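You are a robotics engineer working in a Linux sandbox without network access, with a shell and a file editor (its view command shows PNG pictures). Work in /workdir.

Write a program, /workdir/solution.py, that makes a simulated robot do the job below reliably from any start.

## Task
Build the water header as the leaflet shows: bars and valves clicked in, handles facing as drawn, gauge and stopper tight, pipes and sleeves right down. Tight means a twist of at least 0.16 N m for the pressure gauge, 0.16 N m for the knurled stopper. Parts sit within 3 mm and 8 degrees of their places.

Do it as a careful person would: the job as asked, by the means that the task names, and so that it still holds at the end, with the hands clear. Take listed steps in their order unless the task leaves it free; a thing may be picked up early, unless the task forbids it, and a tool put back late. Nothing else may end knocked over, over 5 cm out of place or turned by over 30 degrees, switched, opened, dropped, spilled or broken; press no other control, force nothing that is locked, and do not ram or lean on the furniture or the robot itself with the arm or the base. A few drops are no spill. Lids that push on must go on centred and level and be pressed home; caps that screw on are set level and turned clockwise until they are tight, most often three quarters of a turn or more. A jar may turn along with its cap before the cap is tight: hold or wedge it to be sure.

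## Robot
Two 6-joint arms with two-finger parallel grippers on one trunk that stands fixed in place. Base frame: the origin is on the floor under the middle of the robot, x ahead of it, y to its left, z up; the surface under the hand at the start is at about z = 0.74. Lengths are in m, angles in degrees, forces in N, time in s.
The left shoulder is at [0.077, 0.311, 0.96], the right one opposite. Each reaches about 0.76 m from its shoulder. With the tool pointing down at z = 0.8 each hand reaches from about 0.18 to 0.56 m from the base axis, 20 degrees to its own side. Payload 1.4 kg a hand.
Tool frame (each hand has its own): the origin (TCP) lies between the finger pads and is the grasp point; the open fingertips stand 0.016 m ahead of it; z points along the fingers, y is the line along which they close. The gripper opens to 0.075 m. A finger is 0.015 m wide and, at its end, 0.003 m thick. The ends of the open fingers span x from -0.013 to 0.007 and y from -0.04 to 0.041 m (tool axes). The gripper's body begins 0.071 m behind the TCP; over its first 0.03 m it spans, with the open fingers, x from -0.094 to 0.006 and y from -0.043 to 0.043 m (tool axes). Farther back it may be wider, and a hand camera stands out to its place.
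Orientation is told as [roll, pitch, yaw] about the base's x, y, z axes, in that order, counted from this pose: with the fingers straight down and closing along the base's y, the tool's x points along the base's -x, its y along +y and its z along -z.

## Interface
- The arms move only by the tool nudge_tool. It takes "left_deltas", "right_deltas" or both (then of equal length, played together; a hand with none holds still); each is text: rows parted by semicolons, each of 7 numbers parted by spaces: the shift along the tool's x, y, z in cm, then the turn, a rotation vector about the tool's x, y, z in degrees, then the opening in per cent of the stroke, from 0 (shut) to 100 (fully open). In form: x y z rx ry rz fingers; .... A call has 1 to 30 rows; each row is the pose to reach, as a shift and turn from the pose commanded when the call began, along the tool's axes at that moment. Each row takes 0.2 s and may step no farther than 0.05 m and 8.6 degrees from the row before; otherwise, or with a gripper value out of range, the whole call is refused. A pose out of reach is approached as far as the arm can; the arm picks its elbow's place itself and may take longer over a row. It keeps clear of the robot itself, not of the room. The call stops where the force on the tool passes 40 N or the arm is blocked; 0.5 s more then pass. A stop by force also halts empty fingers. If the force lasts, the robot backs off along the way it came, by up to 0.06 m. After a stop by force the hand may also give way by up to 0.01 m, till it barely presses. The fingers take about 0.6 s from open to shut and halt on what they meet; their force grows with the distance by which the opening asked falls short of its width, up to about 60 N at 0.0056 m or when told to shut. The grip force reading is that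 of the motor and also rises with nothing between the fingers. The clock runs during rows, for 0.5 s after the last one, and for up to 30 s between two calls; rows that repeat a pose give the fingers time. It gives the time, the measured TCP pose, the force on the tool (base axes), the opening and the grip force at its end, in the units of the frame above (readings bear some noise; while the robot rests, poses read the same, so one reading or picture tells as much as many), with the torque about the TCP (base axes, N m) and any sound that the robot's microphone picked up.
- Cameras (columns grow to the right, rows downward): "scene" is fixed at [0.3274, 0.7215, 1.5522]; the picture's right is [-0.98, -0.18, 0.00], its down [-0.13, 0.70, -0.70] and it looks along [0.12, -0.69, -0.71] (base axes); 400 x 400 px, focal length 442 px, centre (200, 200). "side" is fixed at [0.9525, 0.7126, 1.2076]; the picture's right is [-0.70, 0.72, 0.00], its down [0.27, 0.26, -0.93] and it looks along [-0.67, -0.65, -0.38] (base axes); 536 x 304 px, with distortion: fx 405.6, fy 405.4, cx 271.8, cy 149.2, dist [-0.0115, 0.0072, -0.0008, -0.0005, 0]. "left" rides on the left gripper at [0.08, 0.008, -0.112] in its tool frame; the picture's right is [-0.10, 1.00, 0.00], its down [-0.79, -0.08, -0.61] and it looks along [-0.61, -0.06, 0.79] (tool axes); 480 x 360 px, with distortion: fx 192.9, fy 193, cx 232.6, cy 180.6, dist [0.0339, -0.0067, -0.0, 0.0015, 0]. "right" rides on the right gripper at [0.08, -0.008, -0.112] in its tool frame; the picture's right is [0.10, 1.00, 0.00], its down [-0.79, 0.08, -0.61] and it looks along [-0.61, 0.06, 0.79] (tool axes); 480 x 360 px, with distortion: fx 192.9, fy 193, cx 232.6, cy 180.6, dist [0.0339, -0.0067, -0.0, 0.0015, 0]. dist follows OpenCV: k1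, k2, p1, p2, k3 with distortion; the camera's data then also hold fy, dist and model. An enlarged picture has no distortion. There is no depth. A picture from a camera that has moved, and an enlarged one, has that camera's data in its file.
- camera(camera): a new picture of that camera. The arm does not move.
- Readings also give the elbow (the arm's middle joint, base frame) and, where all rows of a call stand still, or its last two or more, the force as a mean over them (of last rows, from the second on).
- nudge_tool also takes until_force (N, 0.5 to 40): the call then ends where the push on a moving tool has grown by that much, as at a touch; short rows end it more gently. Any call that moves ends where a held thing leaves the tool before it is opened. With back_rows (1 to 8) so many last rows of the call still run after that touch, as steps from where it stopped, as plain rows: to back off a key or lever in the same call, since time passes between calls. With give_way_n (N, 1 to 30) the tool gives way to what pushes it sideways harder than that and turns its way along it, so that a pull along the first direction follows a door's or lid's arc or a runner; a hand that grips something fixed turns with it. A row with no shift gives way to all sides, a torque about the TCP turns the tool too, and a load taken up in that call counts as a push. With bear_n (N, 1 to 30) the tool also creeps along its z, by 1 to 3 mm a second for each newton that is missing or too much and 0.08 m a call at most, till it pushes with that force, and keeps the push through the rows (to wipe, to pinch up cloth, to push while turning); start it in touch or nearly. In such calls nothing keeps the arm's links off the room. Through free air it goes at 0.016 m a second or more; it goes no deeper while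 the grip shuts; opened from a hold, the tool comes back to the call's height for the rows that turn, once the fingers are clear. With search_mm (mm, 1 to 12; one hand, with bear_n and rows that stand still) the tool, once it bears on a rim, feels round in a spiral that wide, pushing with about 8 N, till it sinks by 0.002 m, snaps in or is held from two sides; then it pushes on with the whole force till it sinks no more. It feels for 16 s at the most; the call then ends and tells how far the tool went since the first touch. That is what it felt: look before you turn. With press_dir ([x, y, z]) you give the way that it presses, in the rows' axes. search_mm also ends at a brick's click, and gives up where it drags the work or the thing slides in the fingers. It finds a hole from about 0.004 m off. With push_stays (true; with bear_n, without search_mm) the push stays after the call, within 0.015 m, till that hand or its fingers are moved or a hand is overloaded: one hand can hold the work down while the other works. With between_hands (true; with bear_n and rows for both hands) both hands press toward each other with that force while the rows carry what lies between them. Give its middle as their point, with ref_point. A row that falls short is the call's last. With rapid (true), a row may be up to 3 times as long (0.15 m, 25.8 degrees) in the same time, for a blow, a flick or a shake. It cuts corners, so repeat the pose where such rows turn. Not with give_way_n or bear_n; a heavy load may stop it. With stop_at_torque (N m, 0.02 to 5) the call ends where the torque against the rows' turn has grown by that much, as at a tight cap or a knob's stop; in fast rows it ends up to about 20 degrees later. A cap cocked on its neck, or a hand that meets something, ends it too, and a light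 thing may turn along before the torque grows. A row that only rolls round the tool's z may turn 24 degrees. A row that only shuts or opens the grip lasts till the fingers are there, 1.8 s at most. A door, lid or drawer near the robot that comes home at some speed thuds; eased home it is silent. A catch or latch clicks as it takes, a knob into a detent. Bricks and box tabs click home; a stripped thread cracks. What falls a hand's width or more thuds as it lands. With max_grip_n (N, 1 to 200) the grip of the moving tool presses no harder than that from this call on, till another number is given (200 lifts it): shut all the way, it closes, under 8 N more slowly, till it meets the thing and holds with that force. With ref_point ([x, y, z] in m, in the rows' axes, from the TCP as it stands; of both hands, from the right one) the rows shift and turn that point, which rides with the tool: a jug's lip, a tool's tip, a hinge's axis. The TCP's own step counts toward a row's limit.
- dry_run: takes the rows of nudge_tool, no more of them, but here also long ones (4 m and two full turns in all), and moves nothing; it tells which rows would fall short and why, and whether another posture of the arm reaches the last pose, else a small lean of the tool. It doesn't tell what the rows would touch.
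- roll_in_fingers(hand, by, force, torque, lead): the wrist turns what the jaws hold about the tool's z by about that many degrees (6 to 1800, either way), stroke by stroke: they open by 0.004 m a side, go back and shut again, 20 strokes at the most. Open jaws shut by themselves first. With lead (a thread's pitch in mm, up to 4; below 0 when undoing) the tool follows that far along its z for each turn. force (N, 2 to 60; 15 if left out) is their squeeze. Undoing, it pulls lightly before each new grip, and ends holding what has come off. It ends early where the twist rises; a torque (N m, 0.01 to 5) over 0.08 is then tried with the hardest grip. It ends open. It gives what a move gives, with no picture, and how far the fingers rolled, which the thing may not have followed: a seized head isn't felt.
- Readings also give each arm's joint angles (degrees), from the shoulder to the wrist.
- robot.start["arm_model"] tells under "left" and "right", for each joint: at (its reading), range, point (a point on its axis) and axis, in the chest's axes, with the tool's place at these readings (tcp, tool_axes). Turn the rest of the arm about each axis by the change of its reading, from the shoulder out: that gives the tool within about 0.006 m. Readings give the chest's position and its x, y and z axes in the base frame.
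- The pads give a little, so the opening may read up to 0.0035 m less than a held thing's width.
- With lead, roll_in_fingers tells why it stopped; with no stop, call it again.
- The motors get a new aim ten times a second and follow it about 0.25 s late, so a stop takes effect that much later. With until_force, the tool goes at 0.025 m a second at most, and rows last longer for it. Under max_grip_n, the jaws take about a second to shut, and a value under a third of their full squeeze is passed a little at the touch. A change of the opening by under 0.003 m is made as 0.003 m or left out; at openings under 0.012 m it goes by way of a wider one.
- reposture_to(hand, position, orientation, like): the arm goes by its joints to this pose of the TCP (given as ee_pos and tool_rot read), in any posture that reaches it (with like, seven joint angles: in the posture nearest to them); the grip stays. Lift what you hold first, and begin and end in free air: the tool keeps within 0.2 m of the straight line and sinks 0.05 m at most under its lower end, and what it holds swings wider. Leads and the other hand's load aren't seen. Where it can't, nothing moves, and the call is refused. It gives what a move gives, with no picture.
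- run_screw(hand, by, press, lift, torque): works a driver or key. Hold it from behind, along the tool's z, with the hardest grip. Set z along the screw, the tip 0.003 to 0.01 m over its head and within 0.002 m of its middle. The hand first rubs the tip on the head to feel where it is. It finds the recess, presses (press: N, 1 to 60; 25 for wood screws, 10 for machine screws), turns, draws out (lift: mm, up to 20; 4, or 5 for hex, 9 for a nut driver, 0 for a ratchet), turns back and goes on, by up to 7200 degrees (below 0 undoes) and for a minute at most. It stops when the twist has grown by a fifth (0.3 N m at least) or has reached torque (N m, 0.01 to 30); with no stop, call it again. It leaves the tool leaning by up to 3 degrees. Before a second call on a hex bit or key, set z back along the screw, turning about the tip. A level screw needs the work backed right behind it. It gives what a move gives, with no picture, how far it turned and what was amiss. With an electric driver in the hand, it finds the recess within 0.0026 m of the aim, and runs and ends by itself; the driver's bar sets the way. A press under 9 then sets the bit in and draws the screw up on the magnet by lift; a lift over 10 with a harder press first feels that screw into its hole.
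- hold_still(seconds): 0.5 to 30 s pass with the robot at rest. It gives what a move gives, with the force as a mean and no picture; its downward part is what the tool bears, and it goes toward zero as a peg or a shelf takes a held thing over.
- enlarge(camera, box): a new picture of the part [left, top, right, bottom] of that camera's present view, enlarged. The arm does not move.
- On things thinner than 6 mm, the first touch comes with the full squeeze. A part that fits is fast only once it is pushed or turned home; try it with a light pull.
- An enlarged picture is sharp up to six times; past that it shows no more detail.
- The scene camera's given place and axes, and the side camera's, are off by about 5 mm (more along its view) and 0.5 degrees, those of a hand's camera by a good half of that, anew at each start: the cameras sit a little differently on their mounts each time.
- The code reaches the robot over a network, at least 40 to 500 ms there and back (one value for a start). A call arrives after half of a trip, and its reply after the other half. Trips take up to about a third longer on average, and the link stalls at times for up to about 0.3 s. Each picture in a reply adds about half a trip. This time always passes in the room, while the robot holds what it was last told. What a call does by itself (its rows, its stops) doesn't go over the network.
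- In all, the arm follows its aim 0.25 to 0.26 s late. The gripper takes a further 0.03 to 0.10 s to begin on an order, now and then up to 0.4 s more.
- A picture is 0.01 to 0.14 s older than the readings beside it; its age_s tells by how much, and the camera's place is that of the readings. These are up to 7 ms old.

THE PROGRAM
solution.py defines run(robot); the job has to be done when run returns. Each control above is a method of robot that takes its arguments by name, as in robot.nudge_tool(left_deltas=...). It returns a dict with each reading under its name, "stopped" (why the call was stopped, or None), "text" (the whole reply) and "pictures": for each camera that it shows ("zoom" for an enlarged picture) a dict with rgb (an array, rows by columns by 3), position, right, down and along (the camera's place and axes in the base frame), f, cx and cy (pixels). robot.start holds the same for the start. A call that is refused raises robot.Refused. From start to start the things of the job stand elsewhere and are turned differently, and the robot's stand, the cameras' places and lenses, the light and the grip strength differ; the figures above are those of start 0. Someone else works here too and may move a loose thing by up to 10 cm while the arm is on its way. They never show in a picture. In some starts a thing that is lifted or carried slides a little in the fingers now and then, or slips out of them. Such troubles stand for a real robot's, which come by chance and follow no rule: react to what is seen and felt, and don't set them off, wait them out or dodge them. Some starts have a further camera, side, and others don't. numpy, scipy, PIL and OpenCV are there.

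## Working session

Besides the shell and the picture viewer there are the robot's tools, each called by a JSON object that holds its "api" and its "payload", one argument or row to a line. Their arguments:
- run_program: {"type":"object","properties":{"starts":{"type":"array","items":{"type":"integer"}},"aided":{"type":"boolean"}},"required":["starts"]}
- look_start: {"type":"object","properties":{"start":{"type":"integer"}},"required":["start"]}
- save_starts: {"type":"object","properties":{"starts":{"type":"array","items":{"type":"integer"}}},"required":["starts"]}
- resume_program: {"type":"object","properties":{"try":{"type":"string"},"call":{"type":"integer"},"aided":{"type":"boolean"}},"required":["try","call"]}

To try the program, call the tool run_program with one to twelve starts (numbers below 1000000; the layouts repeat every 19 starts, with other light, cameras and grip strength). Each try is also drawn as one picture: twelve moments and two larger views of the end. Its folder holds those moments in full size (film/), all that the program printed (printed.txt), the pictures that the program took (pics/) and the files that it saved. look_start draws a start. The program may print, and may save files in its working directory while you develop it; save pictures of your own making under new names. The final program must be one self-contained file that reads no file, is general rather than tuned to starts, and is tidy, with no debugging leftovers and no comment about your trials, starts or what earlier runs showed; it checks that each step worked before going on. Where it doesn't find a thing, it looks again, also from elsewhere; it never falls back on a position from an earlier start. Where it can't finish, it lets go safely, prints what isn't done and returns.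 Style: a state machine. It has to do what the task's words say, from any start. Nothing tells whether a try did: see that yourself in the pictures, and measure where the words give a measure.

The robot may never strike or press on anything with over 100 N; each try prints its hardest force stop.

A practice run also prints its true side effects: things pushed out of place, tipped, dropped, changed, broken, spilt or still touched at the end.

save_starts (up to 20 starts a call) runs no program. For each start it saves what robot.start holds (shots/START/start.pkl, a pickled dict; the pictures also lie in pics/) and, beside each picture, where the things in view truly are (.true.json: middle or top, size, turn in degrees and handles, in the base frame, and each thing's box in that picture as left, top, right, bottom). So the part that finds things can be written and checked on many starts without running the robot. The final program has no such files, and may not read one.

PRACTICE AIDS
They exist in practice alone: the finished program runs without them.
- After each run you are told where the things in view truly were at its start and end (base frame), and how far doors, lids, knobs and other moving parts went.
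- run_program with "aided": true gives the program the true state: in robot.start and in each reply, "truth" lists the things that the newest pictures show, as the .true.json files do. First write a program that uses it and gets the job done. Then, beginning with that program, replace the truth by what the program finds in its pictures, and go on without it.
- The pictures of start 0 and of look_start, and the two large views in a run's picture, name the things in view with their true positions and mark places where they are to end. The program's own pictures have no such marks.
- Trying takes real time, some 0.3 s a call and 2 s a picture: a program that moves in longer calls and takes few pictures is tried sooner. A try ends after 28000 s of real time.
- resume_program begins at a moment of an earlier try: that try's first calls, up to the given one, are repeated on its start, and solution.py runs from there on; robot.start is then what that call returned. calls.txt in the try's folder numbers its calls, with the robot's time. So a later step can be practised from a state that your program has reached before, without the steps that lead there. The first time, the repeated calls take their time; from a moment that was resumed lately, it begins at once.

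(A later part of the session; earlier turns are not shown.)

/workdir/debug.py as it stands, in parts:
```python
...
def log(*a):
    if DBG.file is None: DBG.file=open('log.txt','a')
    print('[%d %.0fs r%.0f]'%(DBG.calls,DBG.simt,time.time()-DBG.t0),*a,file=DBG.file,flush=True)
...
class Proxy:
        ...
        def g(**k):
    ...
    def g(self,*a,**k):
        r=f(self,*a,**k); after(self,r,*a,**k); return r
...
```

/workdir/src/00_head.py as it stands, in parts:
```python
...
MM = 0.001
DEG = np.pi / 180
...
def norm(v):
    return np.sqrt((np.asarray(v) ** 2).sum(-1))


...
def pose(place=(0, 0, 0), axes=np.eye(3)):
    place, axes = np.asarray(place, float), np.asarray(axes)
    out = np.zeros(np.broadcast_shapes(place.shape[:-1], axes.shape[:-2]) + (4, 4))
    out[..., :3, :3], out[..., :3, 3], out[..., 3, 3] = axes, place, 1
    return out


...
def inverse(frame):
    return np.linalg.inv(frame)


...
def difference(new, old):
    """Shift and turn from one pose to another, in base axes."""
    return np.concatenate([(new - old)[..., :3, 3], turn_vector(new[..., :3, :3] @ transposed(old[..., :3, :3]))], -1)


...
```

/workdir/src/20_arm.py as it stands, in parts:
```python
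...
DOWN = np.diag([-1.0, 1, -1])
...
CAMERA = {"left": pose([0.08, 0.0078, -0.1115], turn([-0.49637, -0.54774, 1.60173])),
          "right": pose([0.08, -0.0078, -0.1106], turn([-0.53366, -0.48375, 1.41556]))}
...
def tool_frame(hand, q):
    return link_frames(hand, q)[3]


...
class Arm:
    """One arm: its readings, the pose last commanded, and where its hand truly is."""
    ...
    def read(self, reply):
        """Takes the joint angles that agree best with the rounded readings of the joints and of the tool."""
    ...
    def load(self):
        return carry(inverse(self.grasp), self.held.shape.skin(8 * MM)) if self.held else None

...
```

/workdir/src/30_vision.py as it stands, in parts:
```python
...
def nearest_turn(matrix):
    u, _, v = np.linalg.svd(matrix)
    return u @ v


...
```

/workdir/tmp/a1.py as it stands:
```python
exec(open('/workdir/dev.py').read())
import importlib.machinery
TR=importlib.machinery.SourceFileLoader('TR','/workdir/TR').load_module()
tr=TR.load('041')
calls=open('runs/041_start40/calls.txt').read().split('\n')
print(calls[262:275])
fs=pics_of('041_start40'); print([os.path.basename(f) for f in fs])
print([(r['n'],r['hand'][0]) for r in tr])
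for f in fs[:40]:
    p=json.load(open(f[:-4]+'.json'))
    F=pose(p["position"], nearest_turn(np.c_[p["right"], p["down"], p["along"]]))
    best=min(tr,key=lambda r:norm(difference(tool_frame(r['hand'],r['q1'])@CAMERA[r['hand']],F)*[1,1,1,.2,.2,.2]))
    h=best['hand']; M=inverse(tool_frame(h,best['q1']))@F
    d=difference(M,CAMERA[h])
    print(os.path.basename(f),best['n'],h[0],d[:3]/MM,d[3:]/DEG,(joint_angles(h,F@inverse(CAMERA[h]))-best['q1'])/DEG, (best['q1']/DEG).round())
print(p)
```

```bash
cd /workdir && ls data/id17 data/id36 | head -20; python - <<'E'
import pickle
for f in ('log','rec'):
    try:
        L=pickle.load(open('data/id36/%s.pkl'%f,'rb')); print(f,type(L),len(L)); 
        for x in L[:4]: print(type(x), [ (type(y), list(y)[:30] if isinstance(y,dict) else y if isinstance(y,(str,int,float)) else '') for y in x] if isinstance(x,(list,tuple)) else list(x))
    except Exception as e: print(e)
E
```

```text
data/id17:
calls.txt
film
film.png
log.pkl
notes.txt
pics
printed.txt
rec.pkl
solution.py

data/id36:
calls.txt
film
film.png
log.pkl
notes.txt
pics
printed.txt
rec.pkl
log <class 'list'> 233
<class 'tuple'> [(<class 'str'>, 'move'), (<class 'dict'>, ['left', 'right']), (<class 'dict'>, ['stopped', 'text', 'time_s', 'left_ee_pos', 'left_tool_rot', 'left_ft_force', 'left_torque', 'left_gripper_width', 'left_gripper_force', 'left_joint angles', 'left_elbow', 'right_ee_pos', 'right_tool_rot', 'right_ft_force', 'right_torque', 'right_gripper_width', 'right_gripper_force', 'right_joint angles', 'right_elbow', "left joints allow a turn about the tool's z of", "right joints allow a turn about the tool's z of", 'chest position', 'chest axes']), (<class 'float'>, 1.910860300064087)]
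<class 'tuple'> [(<class 'str'>, 'move'), (<class 'dict'>, ['left', 'right']), (<class 'dict'>, ['stopped', 'text', 'time_s', 'left_ee_pos', 'left_tool_rot', 'left_ft_force', 'left_torque', 'left_gripper_width', 'left_gripper_force', 'left_joint angles', 'left_elbow', 'right_ee_pos', 'right_tool_rot', 'right_ft_force', 'right_torque', 'right_gripper_width', 'right_gripper_force', 'right_joint angles', 'right_elbow', "left joints allow a turn about the tool's z of", 'chest position', 'chest axes']), (<class 'float'>, 2.9211556911468506)]
<class 'tuple'> [(<class 'str'>, 'pic'), (<class 'str'>, 'left'), (<class 'NoneType'>, ''), (<class 'dict'>, ['position', 'right', 'down', 'along', 'f', 'cx', 'cy', 'fy', 'dist', 'model', 'age_s']), (<class 'dict'>, ['stopped', 'time_s', 'left_ee_pos', 'left_tool_rot', 'left_ft_force', 'left_torque', 'left_gripper_width', 'left_gripper_force', 'left_joint angles', 'left_elbow', 'right_ee_pos', 'right_tool_rot', 'right_ft_force', 'right_torque', 'right_gripper_width', 'right_gripper_force', 'right_joint angles', 'right_elbow', "left joints allow a turn about the tool's z of", 'chest position', 'chest axes']), (<class 'float'>, 0.7752120494842529)]
<class 'tuple'> [(<class 'str'>, 'move'), (<class 'dict'>, ['left', 'right']), (<class 'dict'>, ['stopped', 'text', 'time_s', 'left_ee_pos', 'left_tool_rot', 'left_ft_force', 'left_torque', 'left_gripper_width', 'left_gripper_force', 'left_joint angles', 'left_elbow', 'right_ee_pos', 'right_tool_rot', 'right_ft_force', 'right_torque', 'right_gripper_width', 'right_gripper_force', 'right_joint angles', 'right_elbow', "left joints allow a turn about the tool's z of", 'chest position', 'chest axes']), (<class 'float'>, 2.3181190490722656)]
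rec <class 'list'> 98
<class 'dict'> ['h', 'q', 'T', 'true', 'cov', 'sup', 'f', 'qc', 'qp', 'cam', 'frame']
<class 'dict'> ['h', 'q', 'T', 'true', 'cov', 'sup', 'f', 'qc', 'qp', 'cam', 'frame']
<class 'dict'> ['h', 'q', 'T', 'true', 'cov', 'sup', 'f', 'qc', 'qp', 'cam', 'frame']
<class 'dict'> ['h', 'q', 'T', 'true', 'cov', 'sup', 'f', 'qc', 'qp', 'cam', 'frame']
```

```bash
cd /workdir && cat > tmp/a3.py <<'E'
exec(open('/workdir/dev.py').read())
for n in (40,0,1,2,3):
    s=pickle.load(open('shots/%d/start.pkl'%n,'rb')); print(n,s['chest position'],s['chest axes'])
L=pickle.load(open('data/id36/log.pkl','rb'))
k=0
for x in L:
    if x[0]=='pic':
        h,p,r=x[1],x[3],x[4]
        a=Arm(h,r)
        F=pose(p["position"], nearest_turn(np.c_[p["right"], p["down"], p["along"]]))
        told=pose(r[h+'_ee_pos'], Rotation.from_euler("xyz", r[h+'_tool_rot'], degrees=True).as_matrix() @ DOWN)
        d=difference(inverse(a.reading)@F,CAMERA[h]); e=difference(inverse(told)@F,CAMERA[h]); g=difference(told,a.reading)
        k+=1
        if k%4==0: print(h[0],d[:3]/MM,d[3:]/DEG,'|',e[:3]/MM,e[3:]/DEG,'|',g[:3]/MM,(a.q/DEG).round(),r['chest axes'][0],r['chest position'],'time' in r)
print(r['time_s'], [y[4]['time_s'] if y[0]=='pic' else y[2]['time_s'] for y in L[-8:]])
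E
python tmp/a3.py
```

```text
40 [0.0002, 0.0001, 0.96] [[1.0, -0.0004, 0.0], [0.0004, 1.0, 0.0], [0.0, 0.0, 1.0]]
0 [0.0, -0.0, 0.9599] [[1.0, -0.0004, 0.0], [0.0004, 1.0, 0.0], [0.0, 0.0, 1.0]]
1 [0.0002, -0.0, 0.9599] [[1.0, 0.0, 0.0], [0.0, 1.0, 0.0], [0.0, 0.0, 1.0]]
2 [0.0001, -0.0001, 0.9599] [[1.0, -0.0004, 0.0], [0.0004, 1.0, 0.0], [0.0, 0.0, 1.0]]
3 [-0.0001, 0.0, 0.96] [[1.0, -0.0004, 0.0], [0.0004, 1.0, 0.0], [0.0, 0.0, 1.0]]
l [ 0.74 -0.84 -0.55] [-0.34  0.06 -0.43] | [ 0.78 -0.89 -0.51] [-0.36  0.04 -0.41] | [-0.01  0.01  0.02] [ 10.  22.  81.  57.  -7. -21.] [1.0, 0.0, 0.0] [0.0, -0.0001, 0.9599] False
l [-0.1  -0.01 -1.52] [ 0.14 -0.32  0.43] | [-0.02  0.   -1.48] [ 0.12 -0.35  0.45] | [ 0.02 -0.01 -0.  ] [-6. 57. 40. 78. 16. -4.] [1.0, 0.0, 0.0] [0.0, -0.0001, 0.9599] False
l [ 0.39 -0.32  0.01] [ 0.48 -0.06  0.07] | [ 0.32 -0.31 -0.06] [ 0.46 -0.04  0.12] | [ 0.01 -0.01 -0.03] [ -3.  11. 111.  34.  24. -33.] [1.0, 0.0, 0.0] [0.0, -0.0001, 0.9599] False
l [ 0.22 -0.42  0.04] [0.11 0.04 0.26] | [ 0.13 -0.46  0.01] [0.09 0.08 0.26] | [-0.01  0.03  0.  ] [-40.  31.  77.  35.  10.  13.] [1.0, 0.0, 0.0] [0.0, -0.0001, 0.9599] False
l [ 0.23 -0.18  0.24] [-0.07 -0.07  0.03] | [ 0.22 -0.08  0.28] [-0.05 -0.08  0.06] | [-0.03 -0.01  0.02] [-15.  26.  86.  51.   1.   1.] [1.0, 0.0, 0.0] [0.0, -0.0001, 0.9599] False
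l [-0.24 -0.82  0.29] [-0.12 -0.19  0.01] | [-0.21 -0.8   0.31] [-0.11 -0.22  0.01] | [-0.    0.01 -0.03] [  8.  20. 104.  51.  23.  74.] [1.0, 0.0, 0.0] [0.0, -0.0001, 0.9599] False
l [-0.06  0.08  0.18] [ 0.12 -0.18  0.43] | [-0.04  0.1   0.17] [ 0.12 -0.18  0.44] | [ 0.02 -0.02 -0.01] [-3. 46. 55. 66. 25. 62.] [1.0, 0.0, 0.0] [0.0, -0.0001, 0.9599] False
l [ 0.09 -1.52 -0.56] [ 0.18  0.18 -0.28] | [ 0.09 -1.6  -0.54] [ 0.16  0.18 -0.32] | [-0.01 -0.01  0.03] [-11.  41.  53.  82.   1.  68.] [1.0, 0.0, 0.0] [0.0, -0.0001, 0.9599] False
l [0.09 0.52 0.15] [ 0.05 -0.09  0.45] | [0.08 0.51 0.17] [ 0.02 -0.09  0.47] | [-0.01 -0.    0.03] [17. 40. 70. 60. 10. 50.] [1.0, 0.0, 0.0] [0.0, -0.0001, 0.9599] False
l [ 0.7   0.15 -0.08] [0.16 0.02 0.46] | [ 0.67  0.19 -0.12] [0.19 0.04 0.45] | [ 0.01 -0.   -0.01] [17. 33. 61. 73.  7. 30.] [1.0, 0.0, 0.0] [0.0, -0.0001, 0.9599] False
l [ 0.95 -0.06 -0.11] [ 0.05  0.12 -0.11] | [ 0.94 -0.05 -0.12] [ 0.08  0.14 -0.15] | [0.02 0.02 0.01] [ -4.  35.  65.  84.   8. -64.] [1.0, 0.0, 0.0] [0.0, -0.0001, 0.9599] False
l [ 0.28 -0.27 -0.09] [-0.06 -0.    0.17] | [ 0.25 -0.29 -0.1 ] [-0.05  0.    0.16] | [-0.01  0.01 -0.01] [-14.  11. 100.  57.   2.   8.] [1.0, 0.0, 0.0] [0.0, -0.0001, 0.9599] False
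r [-0.39  0.25  0.2 ] [-0.06 -0.12  0.2 ] | [-0.39  0.11  0.24] [-0.1  -0.13  0.16] | [-0.01  0.02  0.01] [22. 36. 63. 70. 27. 68.] [1.0, 0.0001, 0.0] [0.0, -0.0001, 0.9599] False
r [-0.14 -0.1   0.26] [-0.12 -0.11  0.02] | [-0.23 -0.03  0.18] [-0.11 -0.07  0.03] | [-0.01 -0.04 -0.03] [31. 25. 91. 53. 29. 32.] [1.0, 0.0, 0.0] [0.0, -0.0001, 0.9599] False
r [0.19 0.97 0.42] [-0.07 -0.04  0.56] | [0.26 0.95 0.51] [-0.09 -0.08  0.56] | [-0.02  0.01  0.02] [ 35.  17. 104.  54.  34. 106.] [1.0, 0.0, 0.0] [0.0, -0.0001, 0.9599] False
r [-0.12  0.31  0.22] [-0.19 -0.12  0.41] | [-0.1   0.21  0.26] [-0.23 -0.12  0.39] | [-0.01 -0.04  0.03] [54. 30. 84. 30. 14. 88.] [1.0, 0.0, 0.0] [0.0, -0.0001, 0.9599] False
r [ 0.36 -1.15  0.42] [ 0.03 -0.2  -0.26] | [ 0.32 -1.25  0.43] [ 0.01 -0.19 -0.28] | [-0.03  0.02  0.01] [ 28.  30.  73.  62.  -4. -13.] [1.0, 0.0, 0.0] [0.0, -0.0001, 0.9599] False
r [0.28 0.05 0.24] [ 0.19 -0.26  0.43] | [0.25 0.05 0.21] [ 0.21 -0.24  0.41] | [0.01 0.01 0.01] [56. 54. 43. 56.  5. 10.] [1.0, 0.0, 0.0] [0.0, -0.0001, 0.9599] False
r [ 0.52 -0.41 -0.17] [ 0.04 -0.07 -0.01] | [ 0.44 -0.27 -0.21] [ 0.07 -0.04  0.04] | [-0.02 -0.03 -0.  ] [ -1.  44.  53.  79. -12. -66.] [1.0, 0.0, 0.0] [0.0, -0.0001, 0.9599] False
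r [0.06 0.54 0.95] [-0.14 -0.29  0.19] | [0.09 0.6  0.93] [-0.12 -0.29  0.19] | [ 0.01 -0.03  0.  ] [ 47.  20. 100.  54.  39.  78.] [1.0, 0.0, 0.0] [0.0, -0.0001, 0.9599] False
r [-0.75 -0.75 -0.08] [-0.57  0.08 -0.34] | [-0.7  -0.63 -0.05] [-0.54  0.07 -0.33] | [-0.   -0.04  0.  ] [ -1.  17.  96.  48. -14.  35.] [1.0, -0.0001, 0.0] [0.0, -0.0001, 0.9599] False
r [ 0.08 -0.93  0.53] [-0.11 -0.2  -0.32] | [ 0.15 -0.7   0.59] [-0.04 -0.23 -0.31] | [-0.03 -0.08  0.02] [ 16.  -4. 137.  11.  20.  26.] [1.0, 0.0, 0.0] [0.0, -0.0001, 0.9599] False
r [-0.32  0.09  0.39] [-0.33 -0.1   0.27] | [-0.35  0.02  0.41] [-0.36 -0.1   0.27] | [-0.02  0.01  0.01] [ 39.  -1. 122.  23.   6.  71.] [1.0, 0.0, 0.0] [0.0, -0.0001, 0.9599] False
r [ 0.33 -0.39 -0.16] [-0.12 -0.09  0.07] | [ 0.34 -0.28 -0.2 ] [-0.1  -0.09  0.11] | [ 0.03 -0.02 -0.03] [37. 36. 70. 56. 11. 27.] [1.0, 0.0, 0.0] [0.0, -0.0001, 0.9599] False
r [ 1.2  -0.93 -0.6 ] [ 0.17  0.01 -0.14] | [ 1.25 -0.91 -0.53] [ 0.18 -0.02 -0.12] | [-0.01 -0.02  0.02] [ 38.  23.  88.  28. -23. -11.] [1.0, 0.0, 0.0] [0.0, -0.0001, 0.9599] False
r [ 0.05 -0.48  0.  ] [ 0.02 -0.04 -0.03] | [-0.02 -0.46  0.02] [ 0.02 -0.03 -0.02] | [-0.05 -0.01  0.02] [ 8.  9. 86. 65. -1. -1.] [1.0, 0.0, 0.0] [0.0, -0.0001, 0.9599] False
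273.5 [270.1, 271.0, 271.0, 272.2, 272.2, 273.5, 273.5, 275.8]
```

```bash
cd /workdir && cat >> tmp/a1.py <<'E'
print()
for f in fs[1:40]:
    p=json.load(open(f[:-4]+'.json'))
    F=pose(p["position"], nearest_turn(np.c_[p["right"], p["down"], p["along"]]))
    best=min(tr,key=lambda r:norm(difference(tool_frame(r['hand'],r['q1'])@CAMERA[r['hand']],F)*[1,1,1,.2,.2,.2]))
    h=best['hand']
    if h=='right':
        d=difference(F@inverse(CAMERA[h]),tool_frame(h,best['q1'])); print(best['n'],best['who'],d[:3]/MM,d[3:]/DEG)
E
python tmp/a1.py | tail -16; ./TR 041 263 330
```

```text
{'position': [0.4751, -0.1766, 0.9272], 'right': [-0.8169, 0.576, -0.0282], 'down': [0.25, 0.3977, 0.8828], 'along': [0.5198, 0.7142, -0.4688], 'f': 965.4, 'cx': 233.2, 'cy': 396.0, 'age_s': 0.015}

263 follow [-0.2 -1.2 -0.8] [-0.0 -0.1  0.1]
263 follow [-0.1 -1.2 -0.7] [-0.0 -0.2  0.1]
263 follow [-0.3 -1.3 -0.7] [ 0.0 -0.2  0.1]
270 follow [-0.4 -1.3 -0.6] [-0.0 -0.1  0.0]
275 tap [-0.2 -0.6 -0.7] [-0.0 -0.2  0.1]
278 swing [-0.3 -1.0 -0.8] [-0.0 -0.1  0.0]
282 follow [-0.3 -1.3 -0.5] [-0.1 -0.2  0.0]
288 tap [-0.3 -1.2 -0.7] [-0.0 -0.1  0.0]
294 tap [-0.3 -1.1 -0.8] [ 0.0 -0.1  0.1]
297 swing [-0.6 -1.2 -0.5] [-0.1 -0.1  0.1]
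301 tap [-0.4 -0.8 -0.6] [-0.0 -0.1  0.1]
306 tap [-0.4 -1.2 -0.7] [-0.0 -0.1  0.1]
311 tap [-0.5 -1.2 -0.8] [ 0.0 -0.1  0.1]
314 swing [-0.3 -1.3 -1.1] [-0.0 -0.1  0.0]
263 r follo pk                               |mv 33.57 -1.32 -15.02 16.26 -11.48 -23.89 |lag    . -1.2    . -0.7 -0.8 -0.7 right joints allow a turn about the tool's z of: [140.0, -10
266 l follo pk                               |mv -65.81 29.43 34.29 -141.09 -5.11 -4.34 |lag -1.5  0.3  1.0 -1.2 -1.3 -1.4 left joints allow a turn about the tool's z of: [110.0, -110
270 r follo pk                               |mv -0.88  3.74 -3.74  2.04 -1.23 -0.59 |lag -0.3  1.7 -1.9  1.5 -0.9 -0.7 right joints allow a turn about the tool's z of: [140.0, -10
273 r tap   pk    . -0.4 -0.2 -3.7 -0.2 -2.9 |mv  0.07  0.30 -1.01 -0.76  0.04 -1.17 |lag -0.1 -0.5  0.9    . -0.1  0.5 right joints allow a turn about the tool's z of: [140.0, -10
274 r tap   pk    . -0.7  0.1  2.6 -0.2  2.3 |mv  0.03  0.01 -0.02  0.56  0.01  0.44 |lag    . -0.5  0.2  0.2 -0.1    . right joints allow a turn about the tool's z of: [140.0, -10
275 r tap   pk    . -0.7  0.1 -0.1  1.9  3.9 |mv  0.03 -0.02  0.04 -0.03  0.22  1.40 |lag    . -0.5  0.2  0.1    . -0.1 right joints allow a turn about the tool's z of: [140.0, -10
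278 r swing pk                               |mv  0.16  2.10 -0.75  0.55     .  0.12 |lag -0.2  1.3  0.9 -0.4 -0.1 -0.1 right joints allow a turn about the tool's z of: [140.0, -10
281 r follo pk                               |mv -0.13  0.28 -5.48  6.03 -0.07  0.11 |lag  0.1 -2.5 -0.8  0.8    . -0.2 right joints allow a turn about the tool's z of: [140.0, -10
282 r follo pk                               |mv  0.32 -0.19  2.33 -2.37  1.30 -0.02 |lag  0.4 -1.9  1.3 -1.5  0.9    . right joints allow a turn about the tool's z of: [140.0, -10
285 r tap   pk    . -0.7  0.1 -3.8 -3.8 -3.7 |mv -0.08  0.46 -0.21 -1.28 -1.11 -1.31 |lag  0.1 -1.0  0.4  0.4    .    . right joints allow a turn about the tool's z of: [140.0, -10
286 r tap   pk    . -1.0  0.3  1.9 -3.0 -3.7 |mv  0.01 -0.05  0.35  0.10 -0.66 -1.23 |lag    . -0.8  0.1  0.1    . -0.1 right joints allow a turn about the tool's z of: [140.0, -90
287 r tap   pk    . -1.0    . -0.2 -2.2 -3.7 |mv  0.02     .  0.08 -0.01 -0.39 -1.39 |lag    . -0.8    . -0.1  0.1  0.1 right joints allow a turn about the tool's z of: [140.0, -90
288 r tap   pk    . -1.0    . -0.2 -0.1 -2.6 |mv  0.09  0.02 -0.06  0.03  0.04 -0.53 |lag -0.1 -0.8  0.2 -0.1 -0.1 -0.2 right joints allow a turn about the tool's z of: [140.0, -90
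291 r tap   pk    . -1.0    . -0.2 -2.5 -3.3 |mv  0.13  0.29  0.19  0.26 -0.44 -0.91 |lag -0.1 -1.1 -0.1 -0.3 -0.1 -0.1 right joints allow a turn about the tool's z of: [140.0, -90
292 r tap   pk    . -1.3 -0.2 -3.4 -0.1 -2.4 |mv  0.01 -0.04  0.05 -1.44  0.02 -0.63 |lag    . -1.1 -0.1  0.7 -0.1  0.1 right joints allow a turn about the tool's z of: [150.0, -90
293 r tap   pk    . -1.3 -0.2  2.7 -0.1    . |mv -0.01     .  0.04  0.74     .  0.02 |lag    . -1.1 -0.1 -0.1 -0.1    . right joints allow a turn about the tool's z of: [150.0, -90
294 r tap   pk    . -1.3 -0.2 -0.5  2.0  3.8 |mv  0.04  0.02 -0.05  0.05  0.47  1.36 |lag    . -1.1    . -0.4 -0.3 -0.1 right joints allow a turn about the tool's z of: [140.0, -90
297 r swing pk                               |mv  0.02 -3.31  0.39 -0.40 -0.05  0.20 |lag    . -1.2 -0.5  0.1    . -0.2 right joints allow a turn about the tool's z of: [140.0, -90
300 r tap   pk    . -1.3 -0.2 -2.9 -0.1  3.6 |mv  0.02  0.40  0.03 -0.95 -0.03  1.10 |lag    . -1.5 -0.1  0.4    .  0.1 right joints allow a turn about the tool's z of: [140.0, -90
301 r tap   pk    . -1.6 -0.2  2.4 -0.1 -1.5 |mv     .  0.01 -0.03  0.66  0.03 -0.11 |lag    . -1.4    . -0.3 -0.1 -0.1 right joints allow a turn about the tool's z of: [140.0, -90
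304 r tap   pk    . -1.6 -0.2 -2.7  1.7  3.8 |mv  0.01  0.24 -0.15 -0.56  0.23  1.39 |lag    . -1.6  0.1    . -0.1 -0.1 right joints allow a turn about the tool's z of: [140.0, -90
305 r tap   pk    . -1.8    .  2.1 -0.1 -1.5 |mv  0.03  0.10 -0.12  0.67  0.04 -0.10 |lag    . -1.7  0.2 -0.6 -0.1 -0.1 right joints allow a turn about the tool's z of: [140.0, -90
306 r tap   pk    . -1.8  0.1 -0.5 -2.1 -3.9 |mv  0.01 -0.08  0.13 -0.07 -0.20 -1.42 |lag    . -1.6  0.1 -0.3 -0.1  0.1 right joints allow a turn about the tool's z of: [140.0, -90
309 r tap   pk    . -1.8    . -2.5 -0.1  3.2 |mv     .  0.39 -0.91 -0.14 -0.03  1.00 |lag    . -2.0  1.0 -0.4    . -0.1 right joints allow a turn about the tool's z of: [140.0, -90
310 r tap   pk    . -2.1  0.3  2.3 -0.1 -1.7 |mv  0.09 -0.01     .  0.80  0.01 -0.08 |lag -0.1 -1.9  0.4 -0.4 -0.1 -0.1 right joints allow a turn about the tool's z of: [140.0, -90
311 r tap   pk    . -2.1  0.3 -0.6 -2.0 -3.9 |mv  0.07 -0.08  0.12 -0.08 -0.20 -1.53 |lag    . -1.8  0.3 -0.3 -0.1  0.2 right joints allow a turn about the tool's z of: [140.0, -90
314 r swing pk                               |mv -0.10  1.45  0.52 -0.17 -0.02  0.08 |lag  0.1  1.4 -0.3 -0.2    . -0.1 right joints allow a turn about the tool's z of: [140.0, -90
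317 r follo pk                               |mv -0.02 -1.68 -4.30  4.88 -0.05  0.17 |lag    . -2.1 -1.4  1.2    . -0.2 right joints allow a turn about the tool's z of: [140.0, -90
```

```bash
cd /workdir && sed -n 80,304p src/30_vision.py; ls runs/040_start41/fit | awk -F_ '$1>=1040 && $1<=1070' | tr '\n' ' '
```

```text
            self.blurred[blur] = cv2.GaussianBlur(self.rgb, (0, 0), blur)
        return cv2.remap(self.blurred[blur], pixels.astype(np.float32), None, cv2.INTER_LINEAR,
                         borderMode=cv2.BORDER_REPLICATE)

    def adapt(self, tint):
        """Takes the bench's hue as known, and its brightness from the wood in this picture."""
        colours = colour_features(self.rgb[::6, ::6]).reshape(-1, 3)
        wooden = norm(colours[:, :2] - tint[:2]) < 0.07
        self.tint = np.r_[tint[:2], np.median(np.r_[colours[wooden, 2] - 0.05, [tint[2]] * 150])]

    def likeness(self, rgb):
        """For each colour, its row in the table LIKENESS."""
        cells = (colour_features(rgb) - self.tint - COLOUR_LOW) / COLOUR_STEP + 0.5
        return np.ravel_multi_index(tuple(np.moveaxis(cells.astype(int), -1, 0)), COLOUR_CELLS, mode="clip")


def nearest_turn(matrix):
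    u, _, v = np.linalg.svd(matrix)
    return u @ v


class Outline:
    """The edges that a scene should show in a view, and the evidence across each of them."""

    STEPS = 14

    def __init__(self, view, scene, wanted):
        self.view, self.scene = view, scene
        rows = [np.zeros((0, 8))]
        pixels, depth = view.project(scene.centre)
        shown = view.holds(pixels, -(2 * view.f * scene.reach / depth)[:, None])
        for i in np.nonzero(shown & (scene.crisp > 0) & wanted[scene.owner])[0]:
            rows.append(self.candidates(i))
        rows = np.vstack(rows)
        pixels, depth = view.project(rows[:, :3])
        along = (view.project(rows[:, :3] + 1e-4 * rows[:, 3:6])[0] - pixels) * (depth / view.f / 1e-4)[:, None]
        keep = view.holds(pixels, 4) & (depth > 0.04) & (norm(along) > 0.3)
        if view.mount is None:
            keep &= view.shows(pixels)
        rows, pixels, depth, along = rows[keep], pixels[keep], depth[keep], along[keep]
        solid, scale = rows[:, 6].astype(int), view.f / depth
        across = unit(along) @ [[0, 1], [-1, 0]]
        side = np.maximum(1.0, 0.6 * MM * scale)
        one, two = (scene.cast(view.eye, view.rays(pixels + s * side[:, None] * across)) for s in (-1, 1))
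        front = norm(rows[:, :3] - view.eye) - 2 * MM - 3 * side / scale
        keep = (one[1] == solid) | (two[1] == solid)
        for hit in (one, two):
            keep &= (hit[1] == solid) | (hit[0] > front)
        step = abs(one[0] - two[0]) > 4 * MM + 6 * side / scale
        keep &= (one[2] != two[2]) | step | ((one[3] * two[3]).sum(1) < 0.7)
        self.points, self.pixels, self.across = rows[keep, :3], pixels[keep], across[keep]
        self.solid, self.scale, self.owner = solid[keep], scale[keep], scene.owner[solid[keep]]
        self.materials = np.c_[one[2], two[2]][keep]
        self.own = np.c_[one[1] == solid, two[1] == solid][keep]
        plain = (self.materials[:, 0] == self.materials[:, 1]) & (scene.bore[self.solid] == 0)
        self.length = (rows[:, 7] * np.minimum(norm(along), 1))[keep] * scene.crisp[self.solid]
        self.length *= np.where(plain, 0.35, 1)
        slope = ((self.pixels - view.centre) * self.across).sum(1) / view.f
        self.pull = (np.c_[self.across, -slope] * self.scale[:, None]) @ view.frame[:3, :3].T

    def candidates(self, i):
        """Rows of point, direction, solid and length for the edges of a solid that face the camera."""
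        solid, frame = self.scene.solids[i], self.scene.frame[i]
        eye = (self.view.eye - frame[:3, 3]) @ frame[:3, :3]
        stride = int(np.clip(max(3.5 * norm(eye) / self.view.f, solid.reach / 25) / MM, 2, 9))
        edges = solid.edges[stride // 2::stride]
        sight = eye - edges[:, :3]
        edges = edges[((sight * edges[:, 6:9]).sum(1) > 0) | ((sight * edges[:, 9:]).sum(1) > 0), :6]
        if 0 < solid.radius < norm(eye[:2]):
            count = int(2 * solid.half[2] / (stride * MM))
            levels = np.outer((np.arange(count) - (count - 1) / 2) * stride * MM, Z)
            for sign in (-1, 1):
                angle = np.arctan2(eye[1], eye[0]) + sign * np.arccos(solid.radius / norm(eye[:2]))
                line = levels + solid.radius * np.array([np.cos(angle), np.sin(angle), 0])
                edges = np.vstack([edges, np.c_[line, np.tile(Z, (count, 1))]])
        return np.c_[carry(frame, edges[:, :3]), edges[:, 3:] @ frame[:3, :3].T,
                     np.tile([i, stride * MM], (len(edges), 1))]

    def measure(self, reach):
        """Looks for edges up to reach (pixels, for each point) to both sides."""
        view, n = self.view, self.STEPS
        self.step = np.clip(reach / (n - 4), np.maximum(0.6, 0.2 * MM * self.scale), None)
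        self.evidence = self.offsets = np.zeros((len(self.points), 2 * n - 5))
        if not len(self.points):
            return
        line = self.pixels[:, None] + (np.arange(-n, n + 1) * self.step[:, None])[..., None] * self.across[:, None]
        aside = (self.across @ [[0, 1], [-1, 0]] * np.maximum(1.2, 0.6 * MM * self.scale)[:, None])[:, None]
        lanes = [view.sample(line + s * aside, 0.45 * np.median(self.step) + 0.2) for s in (-1, 0, 1)]
        colours = sum(lanes) / 3
        level = colours[:, 1:-1].mean(-1) + 25
        slope = norm(colours[:, 2:] - colours[:, :-2])
        drift = norm(lanes[2] - lanes[0])[:, 1:-1] * (self.step[:, None] / norm(aside))
        left, middle, right = slope[:, 1:-3], slope[:, 2:-2], slope[:, 3:-1]
        contrast = (np.maximum(slope - 1.2 * drift, 0) / level)[:, 2:-2]
        peak = (middle >= left) & (middle > right)
        cells = view.likeness(colours)
        before, after = cells[:, :-6], cells[:, 6:]
        first, second = self.materials[:, :1], self.materials[:, 1:]
        floor = np.where(self.own, 0.15, 0.5)
        fits = (np.maximum(LIKENESS[before, first], floor[:, :1]) * np.maximum(LIKENESS[after, second], floor[:, 1:]))
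        spills = np.maximum(LIKENESS[after, first] - LIKENESS[after, second],
                            LIKENESS[before, second] - LIKENESS[before, first])
        self.evidence = peak * contrast ** 2 / (contrast ** 2 + 0.07 ** 2) * fits * (1 - 0.7 * np.clip(spills, 0, 1))
        fine = np.clip((left - right) / (2 * (left - 2 * middle + right) - 1e-6), -0.5, 0.5)
        self.offsets = (np.arange(3 - n, n - 2) + fine) * self.step[:, None]

    def match(self, shift, width):
        """For edges shifted by so many pixels: where their evidence lies, and how much there is."""
        weights = self.evidence * np.exp(-0.5 * ((self.offsets - shift[:, None]) / width[:, None]) ** 2)
        sharp = weights ** 2
        best = weights.max(1, initial=0)
        return (sharp * self.offsets).sum(1) / (sharp.sum(1) + 1e-12), best * 1.25 / (best + 0.25)

    def profile(self, width):
        """Evidence as a function of the shift in steps, widened for a coarse search."""
        n = self.evidence.shape[1]
        kernel = np.exp(-0.5 * ((np.arange(-2, n + 2)[:, None] - np.arange(n)) / width) ** 2)
        kernel[[0, -1]] = 0
        return (self.evidence[:, None] * kernel).max(2, initial=0) * self.length[:, None]


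class Fit:
    """Moves the camera mounts and the bodies, as far as their covariances allow, onto the edges seen."""

    def __init__(self, views, bodies, wanted=None):
        self.views, self.bodies = views, bodies
        self.wanted = np.array([wanted is None or b in wanted for b in bodies])
        nodes = [v.mount for v in views] + [b for b, w in zip(bodies, self.wanted) if w and self.in_sight(b)]
        self.nodes = [n for n in dict.fromkeys(nodes) if n is not None and n.cov is not None]
        self.slots = {n: slice(6 * i, 6 * i + 6) for i, n in enumerate(self.nodes)}
        self.prior = np.zeros((6 * len(self.nodes),) * 2)
        for node, slot in self.slots.items():
            self.prior[slot, slot] = np.linalg.inv(node.cov)
        self.moved = np.zeros(len(self.prior))
        self.cov = np.linalg.inv(self.prior)

    def in_sight(self, body):
        for view in self.views:
            pixel, depth = view.project(body.middle)
            if view.holds(pixel, -1.5 * view.f * body.shape.size / depth):
                return True
        return False

    def run(self, searches=1, rounds=2):
        for i in range(searches):
            self.observe(self.cov * 0.2 ** i, 2.6)
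            self.apply(self.settle(self.search(0.45 ** i), (1.6, 1.2)))
        for i in range(rounds):
            self.observe(self.cov, 0)
            self.apply(self.settle(0 * self.moved, (3, 2, 1.5, 1.5) if i == 0 else (2, 1.5, 1.3)))
        return self

    def commit(self):
        """Keeps what was learnt as the bodies' new covariances."""
        for node, slot in self.slots.items():
            node.cov = self.posterior[slot, slot] + 0.02 * (node.cov - self.posterior[slot, slot])
        return self

    def observe(self, cov, sigmas):
        scene = Scene(self.bodies)
        self.outlines = [Outline(view, scene, self.wanted) for view in self.views]
        self.slopes = [self.slope(outline) for outline in self.outlines]
        for outline, slope in zip(self.outlines, self.slopes):
            outline.measure(sigmas * np.sqrt(np.maximum((slope @ cov * slope).sum(1), 0)))

    def slope(self, outline):
        """How far each edge point moves across itself for each twist of each node."""
        out = np.zeros((len(outline.points), len(self.moved)))
        for node, slot in self.slots.items():
            rides = np.array([b is node or b.holder is node for b in self.bodies], float)
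            sign = (rides - (outline.view.mount is node))[outline.owner]
            rows = np.nonzero(sign)[0]
            pull = outline.pull[rows] * sign[rows, None]
            out[rows, slot] = np.c_[pull, np.cross(outline.points[rows] - node.middle, pull)]
        return out

    def search(self, spread):
        """A random search, node by node, for the twists with the most evidence."""
        slope = np.vstack([s / o.step[:, None] for s, o in zip(self.slopes, self.outlines)]).astype(np.float32)
        profiles = [np.vstack([o.profile(width) for o in self.outlines]) for width in (2.0, 1.0)]
        twist, last = 0 * self.moved, profiles[0].shape[1] - 1
        for node, slot in self.slots.items():
            rows = np.nonzero(slope[:, slot].any(1))[0]
            stride = 1 + len(rows) // 500
            rows = rows[::stride]
            base = slope[rows] @ twist + last / 2 + 0.5
            root, best = np.linalg.cholesky(node.cov) * spread, np.zeros((1, 6))
            for size, count, profile in ((1.1, 700, 0), (0.4, 300, 0), (0.2, 200, 1), (0.1, 200, 1)):
                tries = np.vstack([best, best[RNG.integers(len(best), size=count)]
                                   + size * RNG.normal(size=(count, 6)) @ root.T])
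                cells = np.clip(base + tries.astype(np.float32) @ slope[rows, slot].T, 0, last).astype(int)
                gain = profiles[profile][rows, cells].sum(1) * stride / (4 * MM)
                total = tries + self.moved[slot]
                best = tries[np.argsort(0.3 * (total @ self.prior[slot, slot] * total).sum(1) - gain)[:8]]
            twist[slot] = best[0]
        return twist

    def settle(self, twist, widths):
        for width in widths:
            matrix, vector = self.prior.copy(), -self.prior @ self.moved
            found, length = np.zeros((2, len(self.bodies)))
            for outline, slope in zip(self.outlines, self.slopes):
                offset, share = outline.match(slope @ twist, width * outline.step + 0.15 * MM * outline.scale)
                noise = (0.4 * outline.step) ** 2 + 0.3 ** 2 + (0.2 * MM * outline.scale) ** 2
                outline.offset, outline.share = offset, share
                outline.weight = share * outline.length / (8 * MM) / noise
                matrix += slope.T * outline.weight @ slope
                vector += slope.T @ (outline.weight * offset)
                found += np.bincount(outline.owner, share * outline.length, len(found))
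                length += np.bincount(outline.owner, outline.length, len(found))
            twist = np.linalg.solve(matrix, vector)
        self.posterior = np.linalg.inv(matrix)
        for i in np.nonzero(self.wanted)[0]:
            self.bodies[i].seen, self.bodies[i].support = length[i], found[i] / (length[i] + 1e-9)
        return twist

    def apply(self, twist):
        self.moved += twist
        for node, slot in reversed(self.slots.items()):
            motion = twist_about(twist[slot], node.middle)
            riders = [b for b in self.bodies if b.holder is node] + [v for v in self.views if v.mount is node]
            for thing in [node] + riders:
                thing.frame = motion @ thing.frame


1040_0.jpg 1040_1.jpg 1043_0.jpg 1043_1.jpg 1046_0.jpg 1046_1.jpg 1049_0.jpg 1049_1.jpg 1054_0.jpg 1054_1.jpg 1056_0.jpg 1058_0.jpg 1058_1.jpg 1060_0.jpg 1062_0.jpg 1062_1.jpg 1064_0.jpg 1066_0.jpg 1066_1.jpg 
```

```bash
cd /workdir && V=2 ./S 040_start41 1020 1070; cd runs/040_start41/fit && /workdir/M 3 0.8 1049_0.jpg 1049_1.jpg 1054_0.jpg 1054_1.jpg 1058_0.jpg 1058_1.jpg 1062_0.jpg 1062_1.jpg 1066_0.jpg; ls -la /workdir/tmp/m.png
```

```text
== 040_start41
  1020 s.57/.65 (-.7 .4 d3.4 r.2 -1.3 .9) ^
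  1023 s.54/.63 (1.2 2.6 d-11.9 r1.4 -2.3 1.0) L-.45 .72
  1029 s.52/.61 (2.5 3.0 d-24.4 r1.4 -3.0 .6) L-.60 -.62
  1034 s.55/.61 (2.8 3.7 d-26.7 r1.7 -3.2 .4) L-.58 -.16
  1040 s.56/.64 (2.2 3.3 d-13.7 r1.7 -2.8 .5) L.35 1.28 v
  1043 s.56/.65 (-.6 1.0 d-2.8 r1.6 -2.4 .6) L-.95 .56 SNAP P10
  1046 s.62/.68 (-.5 .3 d12.8 r0 -1.5 .4) |F@1046 P10
  1049 s.62/.67 (-.4 .0 d12.6 r-.1 -1.8 .5) C@1052 EX F s.25/328 (-.7 .2 d19.4 r1.3 -.3 1.4) T
1066 1925s r2877 *** SETBACK the red valve isn't in its seat
1066 1925s r2877 END done 3 of 19
-rw-r--r-- 1 agent agent 1730009 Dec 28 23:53 /workdir/tmp/m.png
```

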